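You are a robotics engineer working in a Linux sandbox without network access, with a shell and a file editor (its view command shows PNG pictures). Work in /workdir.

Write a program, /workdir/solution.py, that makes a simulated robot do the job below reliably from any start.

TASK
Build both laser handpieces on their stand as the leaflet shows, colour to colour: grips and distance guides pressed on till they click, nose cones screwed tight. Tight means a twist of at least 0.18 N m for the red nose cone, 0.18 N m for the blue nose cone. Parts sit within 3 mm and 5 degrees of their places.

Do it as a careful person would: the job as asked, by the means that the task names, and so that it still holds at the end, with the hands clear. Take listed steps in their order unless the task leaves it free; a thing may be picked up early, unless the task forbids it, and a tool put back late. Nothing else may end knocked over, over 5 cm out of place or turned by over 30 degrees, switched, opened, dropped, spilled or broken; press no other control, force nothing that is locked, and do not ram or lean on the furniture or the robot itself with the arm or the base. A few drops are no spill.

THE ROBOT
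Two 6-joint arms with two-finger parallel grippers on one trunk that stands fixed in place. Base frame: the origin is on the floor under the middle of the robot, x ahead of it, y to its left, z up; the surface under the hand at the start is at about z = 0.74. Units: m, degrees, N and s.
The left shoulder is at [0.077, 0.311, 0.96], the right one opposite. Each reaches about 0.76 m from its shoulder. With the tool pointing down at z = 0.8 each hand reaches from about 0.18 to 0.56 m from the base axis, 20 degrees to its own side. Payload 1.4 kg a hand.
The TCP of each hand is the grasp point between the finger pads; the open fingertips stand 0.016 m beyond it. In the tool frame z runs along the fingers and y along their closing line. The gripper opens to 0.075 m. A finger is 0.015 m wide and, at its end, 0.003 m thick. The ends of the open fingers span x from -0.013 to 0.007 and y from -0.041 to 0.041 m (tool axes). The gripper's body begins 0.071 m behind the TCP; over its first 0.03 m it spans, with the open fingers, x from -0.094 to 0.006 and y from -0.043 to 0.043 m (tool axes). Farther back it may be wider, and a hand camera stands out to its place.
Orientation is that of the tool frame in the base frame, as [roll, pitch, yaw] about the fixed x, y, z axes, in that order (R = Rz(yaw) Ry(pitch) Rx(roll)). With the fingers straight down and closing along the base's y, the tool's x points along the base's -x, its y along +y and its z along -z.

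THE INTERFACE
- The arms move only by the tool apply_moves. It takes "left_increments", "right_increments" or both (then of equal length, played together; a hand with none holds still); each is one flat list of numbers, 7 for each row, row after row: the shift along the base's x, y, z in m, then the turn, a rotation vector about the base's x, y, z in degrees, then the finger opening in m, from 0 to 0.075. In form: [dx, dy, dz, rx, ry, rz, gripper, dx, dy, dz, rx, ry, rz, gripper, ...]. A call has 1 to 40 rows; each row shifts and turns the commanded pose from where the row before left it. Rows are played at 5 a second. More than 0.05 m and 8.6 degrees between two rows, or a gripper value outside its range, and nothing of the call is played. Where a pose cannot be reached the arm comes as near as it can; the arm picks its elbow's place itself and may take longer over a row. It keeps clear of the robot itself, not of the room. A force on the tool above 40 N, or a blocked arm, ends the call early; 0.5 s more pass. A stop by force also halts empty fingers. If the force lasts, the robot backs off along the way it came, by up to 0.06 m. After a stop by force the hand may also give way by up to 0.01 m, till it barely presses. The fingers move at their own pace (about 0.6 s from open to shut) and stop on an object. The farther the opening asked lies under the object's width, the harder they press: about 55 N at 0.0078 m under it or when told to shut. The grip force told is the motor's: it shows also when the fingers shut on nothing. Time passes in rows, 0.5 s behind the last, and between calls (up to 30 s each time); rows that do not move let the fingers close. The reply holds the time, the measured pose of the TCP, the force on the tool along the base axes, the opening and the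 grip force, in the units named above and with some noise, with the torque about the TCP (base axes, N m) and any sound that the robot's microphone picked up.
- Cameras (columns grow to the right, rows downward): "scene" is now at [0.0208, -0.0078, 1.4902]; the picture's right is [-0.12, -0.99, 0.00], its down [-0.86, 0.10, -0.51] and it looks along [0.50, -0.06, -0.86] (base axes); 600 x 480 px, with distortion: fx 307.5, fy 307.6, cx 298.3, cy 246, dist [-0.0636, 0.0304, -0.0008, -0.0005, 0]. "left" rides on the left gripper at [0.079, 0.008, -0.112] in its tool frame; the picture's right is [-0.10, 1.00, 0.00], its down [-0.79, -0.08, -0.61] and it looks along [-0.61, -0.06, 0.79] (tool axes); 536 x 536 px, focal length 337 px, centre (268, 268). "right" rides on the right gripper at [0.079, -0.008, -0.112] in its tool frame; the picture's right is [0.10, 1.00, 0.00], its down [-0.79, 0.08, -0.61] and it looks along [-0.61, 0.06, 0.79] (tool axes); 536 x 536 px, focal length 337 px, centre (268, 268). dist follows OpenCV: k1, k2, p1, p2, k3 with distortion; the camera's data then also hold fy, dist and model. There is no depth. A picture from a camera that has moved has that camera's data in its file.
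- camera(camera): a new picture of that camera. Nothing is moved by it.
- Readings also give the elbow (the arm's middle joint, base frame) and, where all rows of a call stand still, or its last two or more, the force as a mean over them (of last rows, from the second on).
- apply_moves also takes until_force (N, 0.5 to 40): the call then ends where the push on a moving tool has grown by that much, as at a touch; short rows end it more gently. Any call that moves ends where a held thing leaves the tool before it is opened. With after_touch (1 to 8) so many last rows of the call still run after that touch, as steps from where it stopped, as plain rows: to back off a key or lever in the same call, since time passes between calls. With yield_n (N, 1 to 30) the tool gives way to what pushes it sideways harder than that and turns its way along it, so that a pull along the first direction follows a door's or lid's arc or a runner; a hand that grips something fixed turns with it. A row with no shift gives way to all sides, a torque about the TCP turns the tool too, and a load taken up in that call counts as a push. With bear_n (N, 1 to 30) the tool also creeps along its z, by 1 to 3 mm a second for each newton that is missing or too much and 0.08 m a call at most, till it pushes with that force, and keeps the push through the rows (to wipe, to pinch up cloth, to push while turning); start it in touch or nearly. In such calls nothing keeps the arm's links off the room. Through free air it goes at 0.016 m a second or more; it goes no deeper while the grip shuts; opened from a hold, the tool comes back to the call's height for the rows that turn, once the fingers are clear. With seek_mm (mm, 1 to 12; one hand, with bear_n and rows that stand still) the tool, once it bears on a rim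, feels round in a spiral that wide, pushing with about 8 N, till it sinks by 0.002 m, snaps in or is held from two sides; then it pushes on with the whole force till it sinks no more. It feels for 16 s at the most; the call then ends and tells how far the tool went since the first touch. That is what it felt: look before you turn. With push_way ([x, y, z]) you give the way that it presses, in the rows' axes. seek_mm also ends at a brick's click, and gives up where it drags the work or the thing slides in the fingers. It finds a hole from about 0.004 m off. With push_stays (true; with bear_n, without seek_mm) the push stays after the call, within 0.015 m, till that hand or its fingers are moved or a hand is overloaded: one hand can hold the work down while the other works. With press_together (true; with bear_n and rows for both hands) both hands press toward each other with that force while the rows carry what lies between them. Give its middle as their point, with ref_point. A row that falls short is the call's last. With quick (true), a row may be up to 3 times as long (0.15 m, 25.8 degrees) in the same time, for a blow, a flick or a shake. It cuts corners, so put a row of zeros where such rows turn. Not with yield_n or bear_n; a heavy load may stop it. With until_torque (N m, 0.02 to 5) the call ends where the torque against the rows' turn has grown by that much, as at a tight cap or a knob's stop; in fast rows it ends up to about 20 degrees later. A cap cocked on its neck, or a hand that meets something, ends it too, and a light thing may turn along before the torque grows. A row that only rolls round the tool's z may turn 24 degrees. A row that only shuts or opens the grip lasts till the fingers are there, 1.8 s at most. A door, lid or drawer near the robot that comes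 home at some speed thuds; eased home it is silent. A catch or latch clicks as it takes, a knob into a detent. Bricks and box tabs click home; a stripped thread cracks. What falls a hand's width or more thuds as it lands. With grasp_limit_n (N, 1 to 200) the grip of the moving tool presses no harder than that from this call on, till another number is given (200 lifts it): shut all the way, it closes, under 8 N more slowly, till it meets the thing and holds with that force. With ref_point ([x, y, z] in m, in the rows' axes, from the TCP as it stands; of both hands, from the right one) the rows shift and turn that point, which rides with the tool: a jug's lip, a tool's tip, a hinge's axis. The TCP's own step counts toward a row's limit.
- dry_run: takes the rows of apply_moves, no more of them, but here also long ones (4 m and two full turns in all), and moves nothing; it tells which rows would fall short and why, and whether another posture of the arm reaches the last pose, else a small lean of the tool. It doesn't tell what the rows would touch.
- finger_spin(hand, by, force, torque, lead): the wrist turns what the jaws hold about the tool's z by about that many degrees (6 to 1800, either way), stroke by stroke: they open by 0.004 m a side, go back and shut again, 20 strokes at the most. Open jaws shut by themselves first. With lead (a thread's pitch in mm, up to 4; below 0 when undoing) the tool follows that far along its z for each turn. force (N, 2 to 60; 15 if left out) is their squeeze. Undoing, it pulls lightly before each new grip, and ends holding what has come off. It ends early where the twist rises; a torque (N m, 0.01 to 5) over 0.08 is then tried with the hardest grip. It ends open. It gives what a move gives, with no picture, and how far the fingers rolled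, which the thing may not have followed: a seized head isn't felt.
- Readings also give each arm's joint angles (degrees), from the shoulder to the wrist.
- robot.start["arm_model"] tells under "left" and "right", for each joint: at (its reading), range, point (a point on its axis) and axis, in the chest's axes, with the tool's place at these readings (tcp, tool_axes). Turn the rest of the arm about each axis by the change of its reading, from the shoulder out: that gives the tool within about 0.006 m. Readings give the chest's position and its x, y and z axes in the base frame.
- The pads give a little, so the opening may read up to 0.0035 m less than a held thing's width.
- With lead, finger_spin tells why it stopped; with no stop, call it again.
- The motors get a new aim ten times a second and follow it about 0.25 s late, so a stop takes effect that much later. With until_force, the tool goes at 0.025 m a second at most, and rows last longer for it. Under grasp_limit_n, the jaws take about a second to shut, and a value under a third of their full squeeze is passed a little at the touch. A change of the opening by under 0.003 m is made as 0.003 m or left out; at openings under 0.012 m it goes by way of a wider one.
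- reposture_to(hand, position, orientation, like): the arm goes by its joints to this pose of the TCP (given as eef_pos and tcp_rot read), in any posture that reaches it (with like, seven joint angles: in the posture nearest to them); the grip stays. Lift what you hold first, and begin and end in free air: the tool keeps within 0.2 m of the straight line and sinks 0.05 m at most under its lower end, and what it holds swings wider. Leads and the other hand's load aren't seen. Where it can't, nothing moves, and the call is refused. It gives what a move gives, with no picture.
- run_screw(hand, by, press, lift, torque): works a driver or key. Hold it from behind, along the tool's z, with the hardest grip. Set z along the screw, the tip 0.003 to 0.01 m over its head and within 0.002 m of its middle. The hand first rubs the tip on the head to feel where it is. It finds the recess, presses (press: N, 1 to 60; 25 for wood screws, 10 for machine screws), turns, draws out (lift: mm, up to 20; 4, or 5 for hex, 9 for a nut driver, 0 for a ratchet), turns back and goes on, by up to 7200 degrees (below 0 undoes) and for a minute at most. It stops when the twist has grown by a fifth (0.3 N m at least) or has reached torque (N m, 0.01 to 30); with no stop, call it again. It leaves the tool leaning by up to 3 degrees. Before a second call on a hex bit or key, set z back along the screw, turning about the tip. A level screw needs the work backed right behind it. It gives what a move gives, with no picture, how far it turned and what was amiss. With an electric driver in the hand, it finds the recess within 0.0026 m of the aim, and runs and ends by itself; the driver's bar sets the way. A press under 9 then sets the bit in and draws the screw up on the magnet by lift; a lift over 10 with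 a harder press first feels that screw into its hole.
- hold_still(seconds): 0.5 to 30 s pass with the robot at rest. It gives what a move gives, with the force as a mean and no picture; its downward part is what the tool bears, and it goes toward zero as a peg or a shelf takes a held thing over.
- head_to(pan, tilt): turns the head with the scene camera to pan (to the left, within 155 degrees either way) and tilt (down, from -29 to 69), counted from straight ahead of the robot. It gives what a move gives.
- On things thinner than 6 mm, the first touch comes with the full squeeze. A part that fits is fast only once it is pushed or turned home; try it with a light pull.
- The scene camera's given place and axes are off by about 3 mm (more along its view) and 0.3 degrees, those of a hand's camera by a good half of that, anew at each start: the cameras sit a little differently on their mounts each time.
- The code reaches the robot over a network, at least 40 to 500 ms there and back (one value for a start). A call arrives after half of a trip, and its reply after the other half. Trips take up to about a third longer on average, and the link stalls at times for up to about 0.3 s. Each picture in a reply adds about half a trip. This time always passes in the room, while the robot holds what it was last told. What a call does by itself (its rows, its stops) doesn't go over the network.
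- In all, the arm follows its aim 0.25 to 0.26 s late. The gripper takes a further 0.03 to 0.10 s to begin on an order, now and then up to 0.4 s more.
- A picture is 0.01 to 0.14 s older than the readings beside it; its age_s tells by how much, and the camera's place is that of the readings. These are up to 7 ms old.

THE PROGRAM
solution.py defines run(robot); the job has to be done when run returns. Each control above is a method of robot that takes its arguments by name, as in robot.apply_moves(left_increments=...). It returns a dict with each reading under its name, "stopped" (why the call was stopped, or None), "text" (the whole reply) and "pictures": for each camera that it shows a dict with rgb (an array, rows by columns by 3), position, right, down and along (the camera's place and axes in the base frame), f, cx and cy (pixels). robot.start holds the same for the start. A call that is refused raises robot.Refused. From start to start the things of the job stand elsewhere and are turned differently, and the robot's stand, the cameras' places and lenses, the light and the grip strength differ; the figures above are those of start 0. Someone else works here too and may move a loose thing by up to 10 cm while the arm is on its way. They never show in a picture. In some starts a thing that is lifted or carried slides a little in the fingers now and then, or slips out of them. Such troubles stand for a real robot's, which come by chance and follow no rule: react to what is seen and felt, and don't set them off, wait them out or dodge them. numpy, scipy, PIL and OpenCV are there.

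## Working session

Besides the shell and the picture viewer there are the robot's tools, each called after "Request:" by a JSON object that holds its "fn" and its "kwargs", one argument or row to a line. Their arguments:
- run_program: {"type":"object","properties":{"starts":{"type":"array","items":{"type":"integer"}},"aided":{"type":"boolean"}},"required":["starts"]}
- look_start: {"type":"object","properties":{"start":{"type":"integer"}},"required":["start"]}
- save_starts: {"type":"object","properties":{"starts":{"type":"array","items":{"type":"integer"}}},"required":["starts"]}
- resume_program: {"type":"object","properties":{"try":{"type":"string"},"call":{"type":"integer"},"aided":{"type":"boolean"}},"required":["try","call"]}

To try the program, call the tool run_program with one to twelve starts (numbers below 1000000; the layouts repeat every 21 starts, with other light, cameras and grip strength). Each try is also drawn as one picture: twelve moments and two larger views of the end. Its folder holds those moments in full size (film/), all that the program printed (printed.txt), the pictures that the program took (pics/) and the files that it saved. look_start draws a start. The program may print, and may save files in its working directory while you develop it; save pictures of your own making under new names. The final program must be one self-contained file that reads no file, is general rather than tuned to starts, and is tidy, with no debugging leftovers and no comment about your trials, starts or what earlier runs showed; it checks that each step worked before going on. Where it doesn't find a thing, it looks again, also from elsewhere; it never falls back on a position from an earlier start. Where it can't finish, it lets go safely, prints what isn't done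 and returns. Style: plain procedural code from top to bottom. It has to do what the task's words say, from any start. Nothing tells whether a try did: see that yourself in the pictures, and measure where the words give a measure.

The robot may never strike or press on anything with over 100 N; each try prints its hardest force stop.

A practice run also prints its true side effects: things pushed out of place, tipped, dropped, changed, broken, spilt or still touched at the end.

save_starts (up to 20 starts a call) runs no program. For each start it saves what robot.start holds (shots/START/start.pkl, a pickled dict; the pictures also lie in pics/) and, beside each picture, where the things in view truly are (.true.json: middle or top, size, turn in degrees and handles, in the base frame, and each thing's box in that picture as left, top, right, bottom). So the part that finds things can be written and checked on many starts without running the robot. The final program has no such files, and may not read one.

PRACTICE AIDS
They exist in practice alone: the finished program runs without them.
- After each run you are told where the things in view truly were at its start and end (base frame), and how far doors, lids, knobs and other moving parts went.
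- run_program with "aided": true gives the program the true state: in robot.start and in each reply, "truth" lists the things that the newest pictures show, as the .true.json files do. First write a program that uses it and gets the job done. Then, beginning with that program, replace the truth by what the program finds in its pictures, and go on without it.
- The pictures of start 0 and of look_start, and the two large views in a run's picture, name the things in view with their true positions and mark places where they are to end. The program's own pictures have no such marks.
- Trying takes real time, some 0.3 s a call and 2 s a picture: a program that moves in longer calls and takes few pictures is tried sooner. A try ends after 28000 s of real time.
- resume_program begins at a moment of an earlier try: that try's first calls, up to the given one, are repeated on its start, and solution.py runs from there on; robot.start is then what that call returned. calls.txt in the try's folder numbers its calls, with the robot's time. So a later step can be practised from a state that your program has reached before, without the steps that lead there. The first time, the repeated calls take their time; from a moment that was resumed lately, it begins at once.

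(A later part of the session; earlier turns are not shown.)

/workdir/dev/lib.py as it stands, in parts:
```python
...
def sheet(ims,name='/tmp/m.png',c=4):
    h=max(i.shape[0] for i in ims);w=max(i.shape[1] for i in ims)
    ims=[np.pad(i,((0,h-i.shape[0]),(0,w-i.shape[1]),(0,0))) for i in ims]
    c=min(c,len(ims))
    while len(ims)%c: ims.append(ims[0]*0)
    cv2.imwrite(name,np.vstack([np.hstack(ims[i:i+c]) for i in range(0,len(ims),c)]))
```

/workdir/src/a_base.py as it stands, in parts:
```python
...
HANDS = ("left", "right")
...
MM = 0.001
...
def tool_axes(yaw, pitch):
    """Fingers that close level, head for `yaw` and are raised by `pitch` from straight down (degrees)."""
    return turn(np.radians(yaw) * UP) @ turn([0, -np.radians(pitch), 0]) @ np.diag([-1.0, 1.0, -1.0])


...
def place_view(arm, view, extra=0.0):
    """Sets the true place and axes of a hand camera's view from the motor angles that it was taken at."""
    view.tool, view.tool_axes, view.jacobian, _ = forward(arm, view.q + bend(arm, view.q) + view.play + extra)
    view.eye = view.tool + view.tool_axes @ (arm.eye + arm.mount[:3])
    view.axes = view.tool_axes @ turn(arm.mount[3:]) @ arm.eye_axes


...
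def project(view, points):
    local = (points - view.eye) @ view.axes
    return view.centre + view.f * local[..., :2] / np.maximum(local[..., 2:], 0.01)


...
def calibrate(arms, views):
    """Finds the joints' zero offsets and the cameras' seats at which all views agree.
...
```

```bash
cd /workdir && cat src/b_move.py src/c_see.py dev/lib.py; cat solution.py | tail -60
```

```text
# ---------------------------------------------------------------- moving

def take_in(job, reply):
    """Keeps the arms' state in step with a reply."""
    job.reply = reply
    for arm in job.arms.values():
        q = read_joints(arm, reply)
        moved, arm.q = q - arm.q, q
        arm.play = np.clip(arm.play - moved, -PLAY, PLAY)
        arm.slack = np.clip(arm.slack - moved, -STICK, STICK)
        at_edge = (np.abs(moved) > np.radians(0.15)) & (moved * arm.slack > 0)
        arm.slack = np.where(at_edge, np.sign(moved) * STICK, arm.slack)
    return reply


def play_rows(job, arm, rows, **options):
    flat = [float(value) for row in rows for value in row]
    return take_in(job, job.robot.apply_moves(**{arm.hand + "_increments": flat}, **options))


def rows_to(arm, commands, pace):
    """Rows that lead the motors' command through the given joint angles, `pace` metres a row at most."""
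    rows, (p0, r0) = [], forward(arm, arm.q + arm.slack)[:2]
    for command in commands:
        p1, r1 = forward(arm, command)[:2]
        shift, spin = p1 - p0, np.degrees(turn_of(r1 @ r0.T))
        count = int(max(np.linalg.norm(shift) / pace, np.linalg.norm(spin) / 7)) + 1
        rows += [np.r_[shift / count, spin / count, arm.grip]] * count
        p0, r0 = p1, r1
    return rows


def command_for(arm, position, axes):
    """The command that gets the links to a pose in spite of friction and gear play."""
    ahead = motors_for(arm, position, axes)[0] - arm.play - arm.q
    way = np.sign(ahead)
    return np.where(np.abs(ahead) > np.radians(0.025), arm.q + arm.play + ahead + way * (PLAY + STICK), arm.q + arm.slack)


def move(job, arm, position, axes, pace=0.035, rest=0):
    """One straight move of the tool."""
    command = command_for(arm, position, axes)
    rows = rows_to(arm, [command], pace) + [np.r_[np.zeros(6), arm.grip]] * rest
    arm.slack = command - arm.q
    return play_rows(job, arm, rows)


def settle(job, arm, position, axes, within=0.5 * MM, tries=8):
    """Moves and corrects till the tool stands at the pose. Returns how far it stays off."""
    for _ in range(tries):
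        move(job, arm, position, axes, pace=0.02)
        p, r = tool_pose(arm)
        off = np.linalg.norm(np.r_[p - position, 0.03 * turn_of(r @ axes.T)])
        if off < within:
            break
    return off


def set_grip(job, arm, opening, **options):
    arm.grip = opening
    return play_rows(job, arm, [np.r_[np.zeros(6), opening]] * 2, **options)


def look(job, arm):
    return make_view(arm, job.robot.camera(camera=arm.hand)["pictures"][arm.hand])


SURVEY = [(0.40, 0.40, 0.98, 5, 5), (0.42, 0.22, 0.96, -10, 10), (0.40, 0.04, 0.97, -35, 15),
          (0.44, 0.04, 0.94, -10, 45), (0.42, 0.12, 0.92, -55, 40), (0.42, 0.28, 0.92, 0, 45),
          (0.42, 0.40, 0.93, -40, 30)]


def survey(job, arm):
    views, side = [], SIDE[arm.hand]
    for x, y, z, yaw, pitch in SURVEY:
        move(job, arm, np.array([x, side * y, z]), tool_axes(side * yaw, pitch), rest=1)
        views.append(look(job, arm))
    return views


# ---------------------------------------------------------------- seeing

def prepare(view):
    """Adds the linear colours, the colour maps and the mask of the own hand to a view."""
    rgb = view.rgb.astype(np.float32)
    view.soft = cv2.GaussianBlur((rgb / 255) ** 1.6, (0, 0), 0.7)
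    r, g, b = cv2.split(cv2.GaussianBlur(rgb, (0, 0), 0.7))
    view.tint = {"red": np.clip(((r - np.maximum(g, b)) / (r + 25) - 0.33) / 0.22, 0, 1),
                 "blue": np.clip(((b - np.maximum(r, 0.8 * g)) / (b + 25) - 0.2) / 0.2, 0, 1),
                 "gold": np.clip(((np.minimum(g, 0.9 * r) - b) / (g + 25) - 0.2) / 0.2, 0, 1)}
    view.hidden = hand_mask(view)
    return view


def sample(image, pixels):
    flat = pixels.reshape(-1, 2).astype(np.float32)
    padded = np.pad(flat, ((0, -len(flat) % 1024), (0, 0))).reshape(-1, 1024, 2)
    values = cv2.remap(image, padded, None, cv2.INTER_LINEAR, borderMode=cv2.BORDER_REPLICATE)
    return values.reshape((-1,) + image.shape[2:])[:len(flat)].reshape(pixels.shape[:-1] + image.shape[2:])


def in_sight(view, pixels, border=3):
    height, width = view.hidden.shape
    x, y = np.round(pixels[..., 0]).astype(int), np.round(pixels[..., 1]).astype(int)
    inside = (x >= border) & (x < width - border) & (y >= border) & (y < height - border)
    return inside & ~view.hidden[np.clip(y, 0, height - 1), np.clip(x, 0, width - 1)]


def outline(edges, foot, axis, eye):
    """Points on the visible edges of a turned part, a second point outside each, and the edge that each belongs to."""
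    rise = (eye - foot) @ axis
    far = np.linalg.norm(eye - foot - rise * axis)
    front = (eye - foot - rise * axis) / far
    across = np.cross(axis, front)
    rows = []
    for number, (form, *size) in enumerate(edges):
        if form == "wall":
            r0, h0, r1, h1 = np.array(size[:4]) * MM
            share = np.tile(np.linspace(0, 1, int((size[3] - size[1]) / 1.2) + 2), 2)
            r, h, slope = r0 + share * (r1 - r0), h0 + share * (h1 - h0), (r1 - r0) / (h1 - h0)
            angle = np.arccos(np.clip((r + slope * (rise - h)) / far, -1, 1)) * np.repeat([1, -1], len(share) // 2)
            along, outward = np.c_[slope + 0 * r, 1 + 0 * r, 0 * r], np.c_[1 + 0 * r, 0 * r]
        else:
            angle = np.radians({"near": np.linspace(-66, 66, 17), "far": np.linspace(105, 255, 17),
                                "round": np.linspace(0, 360, 48, endpoint=False)}[form])
            r, h = size[0] * MM + 0 * angle, size[1] * MM + 0 * angle
            along = np.c_[0 * r, 0 * r, 1 + 0 * r]
        rows.append(np.c_[r, h, angle, along, number + 0 * r])
    r, h, angle, d_r, d_h, d_angle, number = np.concatenate(rows).T[..., None]
    out = np.cos(angle) * front + np.sin(angle) * across
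    return foot + r * out + h * axis, d_r * out + d_h * axis + d_angle * np.cross(axis, out), number[:, 0].astype(int)


def edge_offsets(view, edges, colour, foot, axis, reach):
    """Looks across each predicted edge point for the edge in the picture.

    Returns the points, the picture normals, how far off the edge lies (pixels) and how clear it is (0 to 1)."""
    points, tangents, number = outline(edges, foot, axis, view.eye)
    pixels = project(view, points)
    normals = unit(project(view, points + 1e-4 * tangents) - pixels + 1e-12) @ np.array([[0, 1], [-1, 0]])
    steps = np.arange(-reach - 1.5, reach + 1.6, 0.5)
    line = pixels[:, None] + steps[:, None] * normals[:, None]
    colours, tint = sample(view.soft, line), sample(view.tint[colour], line)
    contrast = np.linalg.norm(colours[:, 2:] - colours[:, :-2], axis=2)[:, 1:-1]
    light = np.linalg.norm(colours[:, 4:] + colours[:, :-4], axis=2) + 0.12
    tinted = np.array([edge[-1] == "tint" for edge in edges])[number]
    gate = np.where(tinted[:, None], np.abs(tint[:, 4:] - tint[:, :-4]), 1.0)
    peak = (contrast[:, 1:-1] >= contrast[:, 2:]) & (contrast[:, 1:-1] > contrast[:, :-2])
    clear = np.clip(contrast / light / 0.09, 0, 1) ** 2 * np.clip(gate / 0.4, 0, 1)
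    score = peak * (clear * (contrast / light) ** 0.3 * np.exp(-0.5 * (steps[2:-2] / reach) ** 2))[:, 1:-1]
    best, each = score.argmax(1) + 1, np.arange(len(points))
    low, top, high = (contrast[each, best + k] for k in (-1, 0, 1))
    offset = steps[2:-2][best] + 0.25 * (high - low) / np.maximum(2 * top - low - high, 1e-9)
    seen = in_sight(view, line[:, [0, -1]]).all(1) & ((points - view.eye) @ view.axes[:, 2] > 0.03)
    found = score.max(1) > 0
    return points[seen], normals[seen], np.where(found, offset, 0)[seen], (found * clear[each, best])[seen], number[seen]


def fit_part(views, edges, colour, foot, axis=UP, loose=(5 * MM, 5 * MM, 5 * MM), lean=1e-4, reach=5.0):
    """Fits a turned part's foot point and axis to the edges in the views.

    `loose` (three lengths or a covariance) and `lean` (radians) tell how far off the first guess may be."""
    prior = np.zeros((6, 6))
    prior[:3, :3] = np.linalg.inv(loose if np.ndim(loose) == 2 else np.diag(np.square(loose)))
    prior[3:, 3:] = np.eye(3) / lean ** 2
    x, first_foot, first_axis = np.zeros(6), foot, axis
    for window in [reach, reach, max(reach * 0.6, 2), max(reach * 0.6, 2), 2.0, 2.0, 1.5, 1.5]:
        normal, pull, support, count = prior.copy(), -prior @ x, 0.0, 0
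        for view in views:
            points, normals, offsets, clear, _ = edge_offsets(view, edges, colour, foot, axis, window)
            if len(points) < 8:
                continue
            shift = np.stack([np.sum((project(view, points + 1e-5 * d) - project(view, points)) * normals, 1) / 1e-5
                              for d in np.eye(3)], 1)
            jacobian = np.c_[shift, np.cross(points - foot, shift)]
            weight = clear / (1 + (offsets / (0.4 * window)) ** 2)
            normal += (jacobian.T * weight) @ jacobian
            pull += (jacobian.T * weight) @ offsets
            support, count = support + np.sum(clear * (np.abs(offsets) < 1)), count + len(points)
        x = x + np.linalg.solve(normal, pull)
        foot, axis = first_foot + x[:3], turn(x[3:]) @ first_axis
    return Record(foot=foot, axis=axis, share=support / max(count, 1), support=support,
                  doubt=np.linalg.inv(normal))
import pickle,time,sys,glob,json
exec(''.join(open(f).read() for f in sorted(glob.glob('/workdir/src/[a-y]_*.py'))))
np.set_printoptions(precision=2,suppress=True,linewidth=220)
if 'hand_mask' not in globals():
  def hand_mask(view):
    m=np.zeros(view.rgb.shape[:2],np.uint8)
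    pts=np.array([(25,385),(180,220),(192,230),(192,420),(275,420),(275,375),(368,372),(352,205),(536,360),(536,536),(90,536)])
    if view.hand=='right': pts[:,0]=536-pts[:,0]
    a=np.array([(0,420),(25,385),(180,222),(192,230),(192,420),(275,420),(275,375),(372,372),(352,205),(536,360),(536,536),(0,536)])
    if view.hand=='right': a[:,0]=536-a[:,0]
    cv2.fillPoly(m,[a],1); return m>0
def rect(view,foot,rmax=24,h0=-6,h1=60,k=10,axis=UP):
    w=unit(np.cross(axis,view.eye-foot))
    r,h=np.meshgrid(np.arange(-rmax,rmax,1/k),np.arange(h1,h0,-1/k))
    px=project(view,foot+MM*(r[...,None]*w+h[...,None]*axis)).astype(np.float32)
    im=cv2.remap(view.rgb,px,None,cv2.INTER_CUBIC)
    im=np.uint8(255*(im/255.)**0.7)[...,::-1].copy()
    for x in range(-20,21,5):
        for y in range(0,h1,5): cv2.circle(im,(int((x+rmax)*k),int((h1-y)*k)),2 if x%10==0 and y%10==0 else 1,(0,255,0),-1)
    for y in range(0,h1,10): cv2.putText(im,str(y),(0,int((h1-y)*k)),0,0.4,(0,255,255))
    return im
def overlay(view,edges,colour,foot,axis=UP,size=130,k=3,mid=0.02):
    c=project(view,foot+mid*axis)
    M=np.array([[-k,0,k*(c[0]+size/2)],[0,-k,k*(c[1]+size/2)]])
    im=cv2.warpAffine(view.rgb[...,::-1],M,(size*k,size*k),flags=cv2.INTER_CUBIC)
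    im=np.uint8(255*(im/255.)**0.8)
    pts,n,off,cl,num=edge_offsets(view,edges,colour,foot,axis,2.0)
    for p,nn,o,w in zip(project(view,pts),n,off,cl):
        q=M@np.r_[p,1];cv2.circle(im,tuple((q*16).round().astype(int)),16,(0,255,0) if w>0.4 and abs(o)<1 else (255,0,255),-1,cv2.LINE_AA,4)
    return im
def sheet(ims,name='/tmp/m.png',c=4):
    h=max(i.shape[0] for i in ims);w=max(i.shape[1] for i in ims)
    ims=[np.pad(i,((0,h-i.shape[0]),(0,w-i.shape[1]),(0,0))) for i in ims]
    c=min(c,len(ims))
    while len(ims)%c: ims.append(ims[0]*0)
    cv2.imwrite(name,np.vstack([np.hstack(ims[i:i+c]) for i in range(0,len(ims),c)]))
    """Moves and corrects till the tool stands at the pose. Returns how far it stays off."""
    for _ in range(tries):
        move(job, arm, position, axes, pace=0.02)
        p, r = tool_pose(arm)
        off = np.linalg.norm(np.r_[p - position, 0.03 * turn_of(r @ axes.T)])
        if off < within:
            break
    return off


def set_grip(job, arm, opening, **options):
    arm.grip = opening
    return play_rows(job, arm, [np.r_[np.zeros(6), opening]] * 2, **options)


def look(job, arm):
    return make_view(arm, job.robot.camera(camera=arm.hand)["pictures"][arm.hand])


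SURVEY = [(0.40, 0.40, 0.98, 5, 5), (0.42, 0.22, 0.96, -10, 10), (0.40, 0.04, 0.97, -35, 15),
          (0.44, 0.04, 0.94, -10, 45), (0.42, 0.12, 0.92, -55, 40), (0.42, 0.28, 0.92, 0, 45),
          (0.42, 0.40, 0.93, -40, 30)]


def survey(job, arm):
    views, side = [], SIDE[arm.hand]
    for x, y, z, yaw, pitch in SURVEY:
        move(job, arm, np.array([x, side * y, z]), tool_axes(side * yaw, pitch), rest=1)
        views.append(look(job, arm))
    return views

import pickle,time
def run(robot):
    job=Record(robot=robot,arms={h:make_arm(robot.start,h) for h in HANDS})
    views=[];T={}
    def truth(r):
        for t in r.get('truth',[]):
            n=t['name']
            if n=='tip lens' and n in T and np.linalg.norm(np.subtract(T[n]['centre'],t['centre']))>0.01: n+='2'
            T[n]=t
    truth(robot.start)
    for h in HANDS:
        a=job.arms[h];s=SIDE[h]
        for x, y, z, yaw, pitch in SURVEY+[(0.40,0.25,0.86,-5,45),(0.42,0.02,0.88,-35,50),(0.40,0.1,0.95,-30,25)]:
            move(job, a, np.array([x, s * y, z]), tool_axes(s * yaw, pitch), rest=1)
            r=robot.camera(camera=h);truth(r);views.append(make_view(a,r['pictures'][h]))
        move(job,a,np.array([0.35,s*0.3,0.95]),tool_axes(0,30))
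    # each hand looks at the fingers of the other
    L,R=job.arms['left'],job.arms['right'];fing=[]
    for a,b in ((L,R),(R,L)):
        s=SIDE[a.hand]
        move(job,b,np.array([0.33,-s*0.2,0.97]),tool_axes(s*70,40))
        move(job,a,np.array([0.42,-s*0.02,0.93]),tool_axes(-s*20,45))
        move(job,b,np.array([0.39,-s*0.1,0.985]),tool_axes(s*70,45),rest=1)
        for g in (0.075,0.03):
            set_grip(job,a,g);set_grip(job,a,g);fing.append((look(job,a),look(job,b)))
        set_grip(job,a,0.075)
        move(job,b,np.array([0.33,-s*0.25,0.97]),tool_axes(s*40,40))
        move(job,a,np.array([0.33,s*0.25,0.97]),tool_axes(-s*40,40))
    pickle.dump(dict(views=views,fing=fing,arms=job.arms,truth=T),open('log.pkl','wb'))
```

```bash
cd /workdir && cat > /tmp/cal8.py <<'E'
exec(open('/workdir/dev/lib.py').read())
for s in [1,3,5,6,9,11,12,14,16,19]:
    D=pickle.load(open(f'runs/008_start{s}/log.pkl','rb'))
    t=time.time();n=calibrate(D['arms'],D['views'])
    print(s,n,round(time.time()-t,1))
    for h in HANDS: print('  ',h,np.degrees(D['arms'][h].offset),D['arms'][h].mount[:3]*1000,np.degrees(D['arms'][h].mount[3:]))
    pickle.dump(D,open(f'/tmp/c{s}.pkl','wb'))
print(D['truth'])
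E
python3 /tmp/cal8.py
```

```text
1 [141 322 415 621 405 377 134 263 391 484 123 247 365 488 361 246 174 229 386 484] 2.0
   left [-0.85  0.49  0.5   0.95  0.15 -0.02] [ 0.96 -0.14 -0.51] [-0.03  0.06  0.01]
   right [ 0.86  0.46  0.54 -1.08  0.22  1.45] [ 1.21  0.28 -0.02] [-0.16  0.06 -0.01]
3 [ 83 312 220 396 212 309 236 234 203 347  26  89 317 377 268 131  79 170 332 401] 1.8
   left [-0.37  0.43  1.36  0.88 -0.52  1.05] [ 0.13 -1.13 -0.05] [0.04 0.01 0.03]
   right [0.36 0.93 0.12 1.14 0.1  1.54] [ 0.6  -0.32  1.59] [0.12 0.11 0.02]
5 [ 83 376 323 568 398 395 281 374 326 457 108 147 367 544 360 357  80 231 392 491] 1.8
   left [-0.54  0.51  0.42  1.31  0.32  1.65] [-1.06 -0.48  2.68] [-0.08  0.09  0.01]
   right [ 0.83  0.08  0.45 -0.35 -0.14 -1.42] [ 0.68  0.79 -1.32] [ 0.03  0.05 -0.03]
6 [177 408 554 728 649 397 112 320 547 671  44 239 350 525 306 176 185 226 338 454] 1.9
   left [ 2.81 -0.23  0.63 -3.19  1.65 -1.92] [ 1.67  1.16 -4.04] [ 0.19  0.   -0.03]
   right [-1.81  0.23  0.59  2.37  0.89  0.51] [ 2.25 -0.41  0.7 ] [0.06 0.11 0.01]
9 [ 64 263 337 587 325 217 151 225 334 468  86 286 408 534 398 257 216 302 415 501] 2.0
   left [ 0.41  0.85 -0.18  2.9   1.08 -0.03] [-2.89 -1.49  0.65] [ 0.05 -0.11  0.04]
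   right [ 0.    0.61  0.48  2.18  0.36 -1.79] [ 2.21 -1.02  2.12] [0.06 0.2  0.02]
11 [125 456 479 849 504 524 361 487 486 636 133 244 513 746 504 442 114 386 566 671] 2.4
   left [ 0.68  0.82  0.09 -1.08  1.55 -0.99] [-0.04  0.27 -2.16] [ 0.07  0.09 -0.01]
   right [-0.47  0.81  0.36 -0.87 -0.87  0.68] [ 2.27 -0.41  2.59] [-0.04  0.15  0.01]
12 [ 25 176 361 630 307 157  62 146 498 477 222 402 332 485 447 419 304 322 311 407] 2.2
   left [ 0.18  0.39  0.47 -2.92 -0.49  0.48] [ 1.28 -0.14 -0.89] [-0.06  0.1   0.01]
   right [-1.16  0.73  0.46 -1.55 -1.59  0.38] [-1.94 -0.54  3.6 ] [ 0.06 -0.08  0.02]
14 [ 72 322 361 571 409 321 255 292 353 467  28 163 346 395 366 221  67 245 385 375] 2.0
   left [-1.72  0.5   0.27  2.12 -0.76 -1.76] [1.3  0.98 0.63] [-0.01  0.23 -0.02]
   right [ 1.4   0.42  0.26 -1.51 -0.85  2.08] [ 1.43  0.53 -0.59] [ 0.01  0.14 -0.01]
16 [ 62 117 250 485 228 155  63 101 368 345 134 348 189 472 291 394 261 298 211 300] 2.0
   left [ 0.84  0.25  0.62 -0.57  0.15 -2.02] [ 1.11 -0.66 -1.22] [0.21 0.15 0.03]
   right [-0.9   0.6   0.7   1.29 -0.3   1.26] [ 2.25 -0.67  0.1 ] [0.08 0.07 0.02]
19 [ 42 277 299 575 362 377 240 232 394 447  18 273 294 529 260 334 168 214 311 454] 1.9
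   left [-0.27  0.46  0.51  1.74 -2.93 -2.17] [-1.55  0.01  0.28] [-0.07  0.06  0.  ]
   right [ 0.41  0.7   0.16  3.78  2.83 -3.1 ] [ 3.54 -0.03 -1.18] [-0.    0.07 -0.02]
{'handpiece stand': {'name': 'handpiece stand', 'centre': [0.524, 0.04, 0.762], 'size': [0.22, 0.1, 0.045], 'yaw': 11.0, 'tilt': 0, 'foot_top_z': [0.74, 0.785]}, 'blue focus lens': {'name': 'blue focus lens', 'centre': [0.48, -0.285, 0.757], 'size': [0.022, 0.022, 0.026], 'yaw': -90.0, 'tilt': 0, 'foot_top_z': [0.744, 0.77]}, 'red nose cone': {'name': 'red nose cone', 'centre': [0.486, 0.326, 0.77], 'size': [0.039, 0.039, 0.052], 'yaw': -95.0, 'tilt': 0, 'foot_top_z': [0.744, 0.796]}, 'red distance guide': {'name': 'red distance guide', 'centre': [0.57, -0.298, 0.771], 'size': [0.032, 0.032, 0.054], 'yaw': -90.0, 'tilt': 0, 'foot_top_z': [0.744, 0.798]}, 'blue handpiece grip': {'name': 'blue handpiece grip', 'centre': [0.566, 0.319, 0.792], 'size': [0.035, 0.035, 0.097], 'yaw': -95.0, 'tilt': 0, 'foot_top_z': [0.744, 0.841]}, 'blue distance guide': {'name': 'blue distance guide', 'centre': [0.57, -0.182, 0.771], 'size': [0.032, 0.032, 0.053], 'yaw': -90.0, 'tilt': 0, 'foot_top_z': [0.744, 0.797]}, 'grip tray': {'name': 'grip tray', 'centre': [0.522, 0.278, 0.747], 'size': [0.2, 0.16, 0.014], 'yaw': -95.0, 'tilt': 0, 'foot_top_z': [0.74, 0.754]}, 'optics tray': {'name': 'optics tray', 'centre': [0.525, -0.24, 0.747], 'size': [0.2, 0.16, 0.014], 'yaw': -90.0, 'tilt': 0, 'foot_top_z': [0.74, 0.754]}, 'red handpiece grip': {'name': 'red handpiece grip', 'centre': [0.558, 0.229, 0.792], 'size': [0.035, 0.035, 0.097], 'yaw': -95.0, 'tilt': 0, 'foot_top_z': [0.744, 0.841]}, 'blue nose cone': {'name': 'blue nose cone', 'centre': [0.478, 0.236, 0.77], 'size': [0.039, 0.039, 0.052], 'yaw': -95.0, 'tilt': 0, 'foot_top_z':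 [0.744, 0.796]}, 'tip lens': {'name': 'tip lens', 'centre': [0.525, -0.215, 0.752], 'size': [0.018, 0.018, 0.016], 'yaw': -90.0, 'tilt': 0, 'foot_top_z': [0.744, 0.76]}, 'handpiece leaflet': {'name': 'handpiece leaflet', 'centre': [0.795, -0.006, 0.873], 'size': [0.42, 0.193, 0.265], 'yaw': -93.0, 'tilt': 0, 'foot_top_z': [0.74, 1.005]}, 'red focus lens': {'name': 'red focus lens', 'centre': [0.48, -0.195, 0.757], 'size': [0.022, 0.022, 0.026], 'yaw': -90.0, 'tilt': 0, 'foot_top_z': [0.744, 0.77]}, 'tip lens2': {'name': 'tip lens', 'centre': [0.525, -0.265, 0.752], 'size': [0.018, 0.018, 0.016], 'yaw': -90.0, 'tilt': 0, 'foot_top_z': [0.744, 0.76]}}
```

View /workdir/start0/pics/000_scene.png

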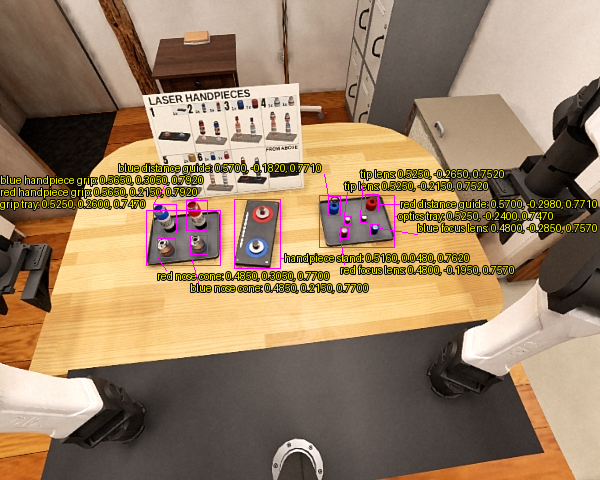

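```bash
cd /workdir && mkdir -p dev/cal && mv /tmp/c[0-9]*.pkl dev/cal/ && rm -f dev/ba*.pkl && cat > /tmp/v.py <<'E'
exec(open('/workdir/dev/lib.py').read())
D=pickle.load(open('dev/cal/c6.pkl','rb'))
ims=[cv2.resize(v.rgb[::-1,::-1,::-1],(380,380),interpolation=cv2.INTER_AREA) for v in D['views']]
sheet(ims,c=5)
ims=[v.rgb[::-1,::-1,::-1] for p in D['fing'] for v in p]
sheet(ims,'/tmp/m2.png',c=4)
E
python3 /tmp/v.py
```

```text
(no output)
```

View /tmp/m.png

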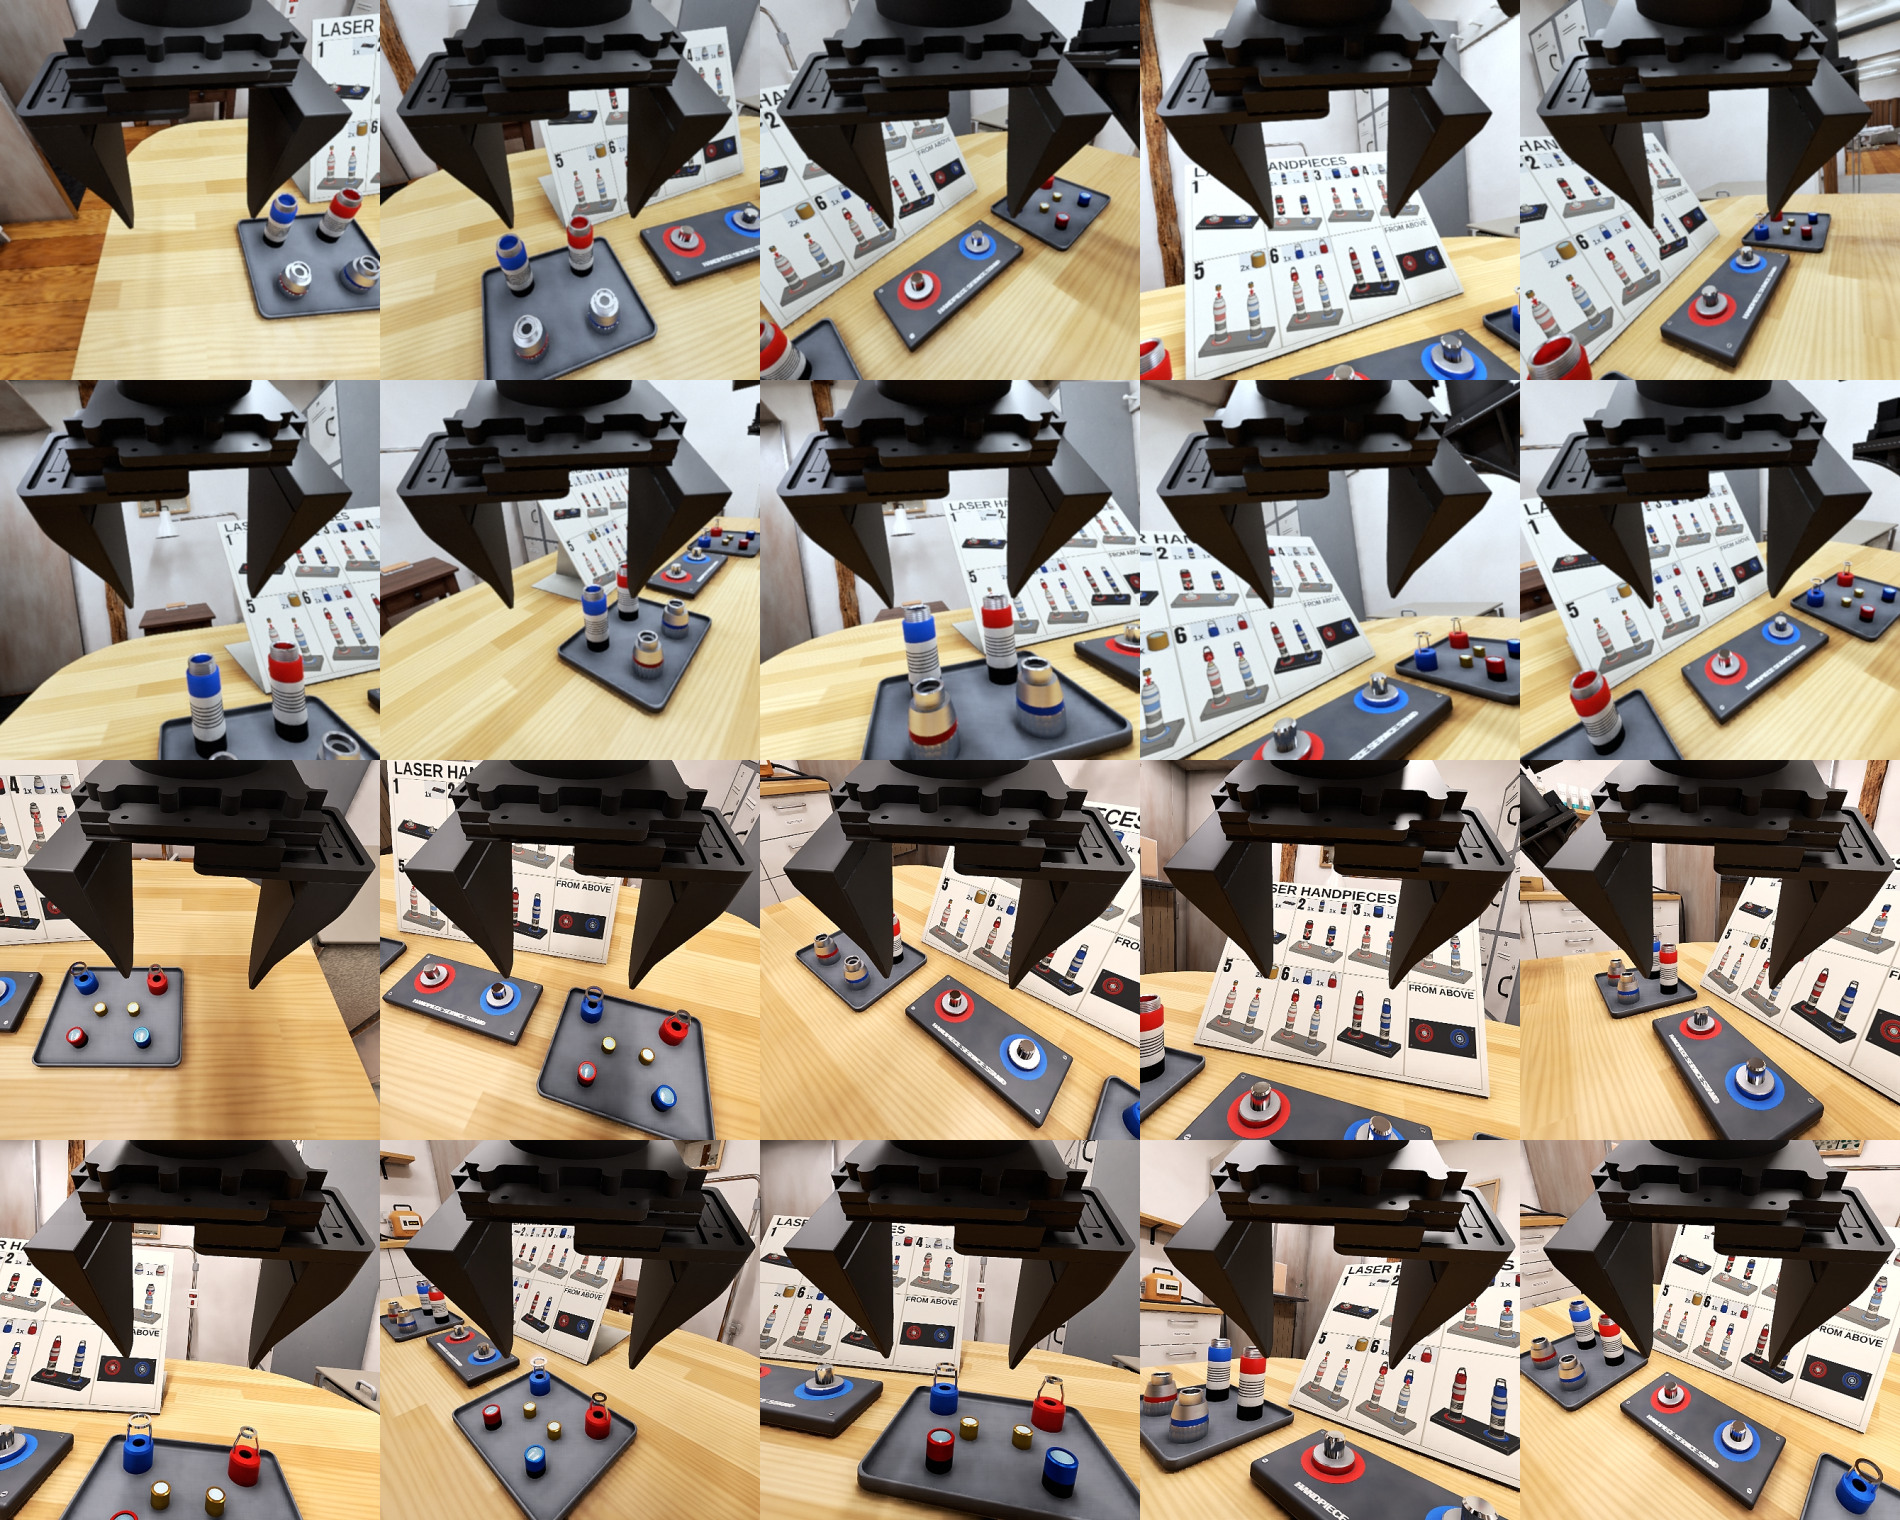

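View /tmp/m2.png

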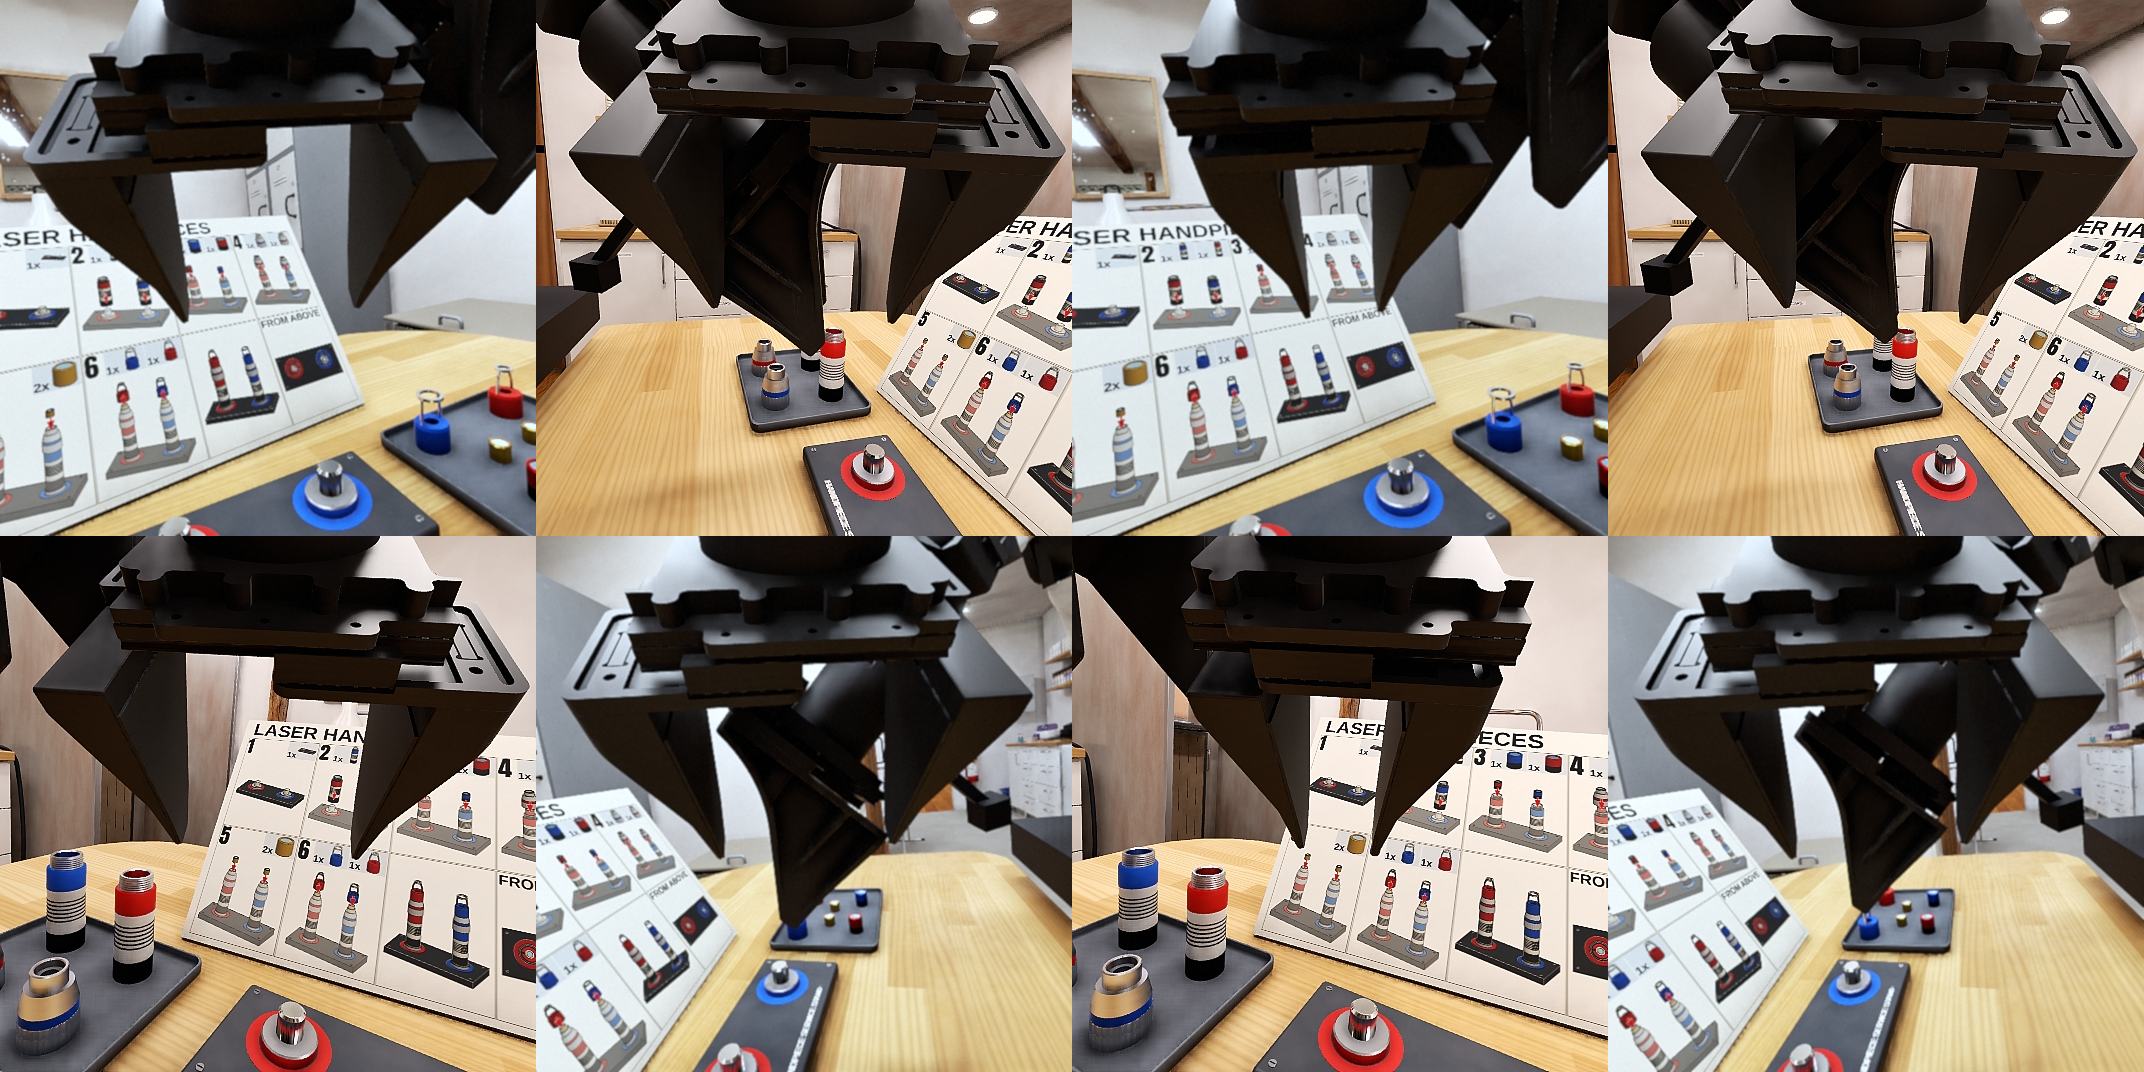

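```bash
cd /workdir && cat > /tmp/v.py <<'E'
exec(open('/workdir/dev/lib.py').read())
# rectify side views on the near finger's outer plane
ims=[]
for s in (6,11):
  D=pickle.load(open(f'dev/cal/c{s}.pkl','rb'))
  for k in (1,3):
    own,side=D['fing'][k]
    for v in (own,side): place_view(D['arms'][v.hand],v)
    e=own.tool_axes.T@(side.eye-own.tool);print(e*1000)
    y=np.sign(e[1])*0.016
    K=4
    x,z=np.meshgrid(np.arange(-110,110,1/K),np.arange(-150,40,1/K))
    P=own.tool+np.stack([x*MM,y+0*x,z*MM],-1)@own.tool_axes.T
    im=cv2.remap(side.rgb,project(side,P).astype(np.float32),None,cv2.INTER_CUBIC)
    im=np.uint8(255*(im/255.)**0.5)[...,::-1].copy()
    for xx in range(-110,110,10):
        for zz in range(-150,40,10): cv2.circle(im,((xx+110)*K,(zz+150)*K),3 if xx==0 or zz==0 else 1,(0,255,0),-1)
    ims.append(im)
sheet(ims,c=2)
E
python3 /tmp/v.py
```

```text
[ -62.39 -212.45  -33.16]
[-61.34 226.52 -60.22]
[ -64.43 -211.52  -52.94]
[-60.52 215.16 -52.16]
```

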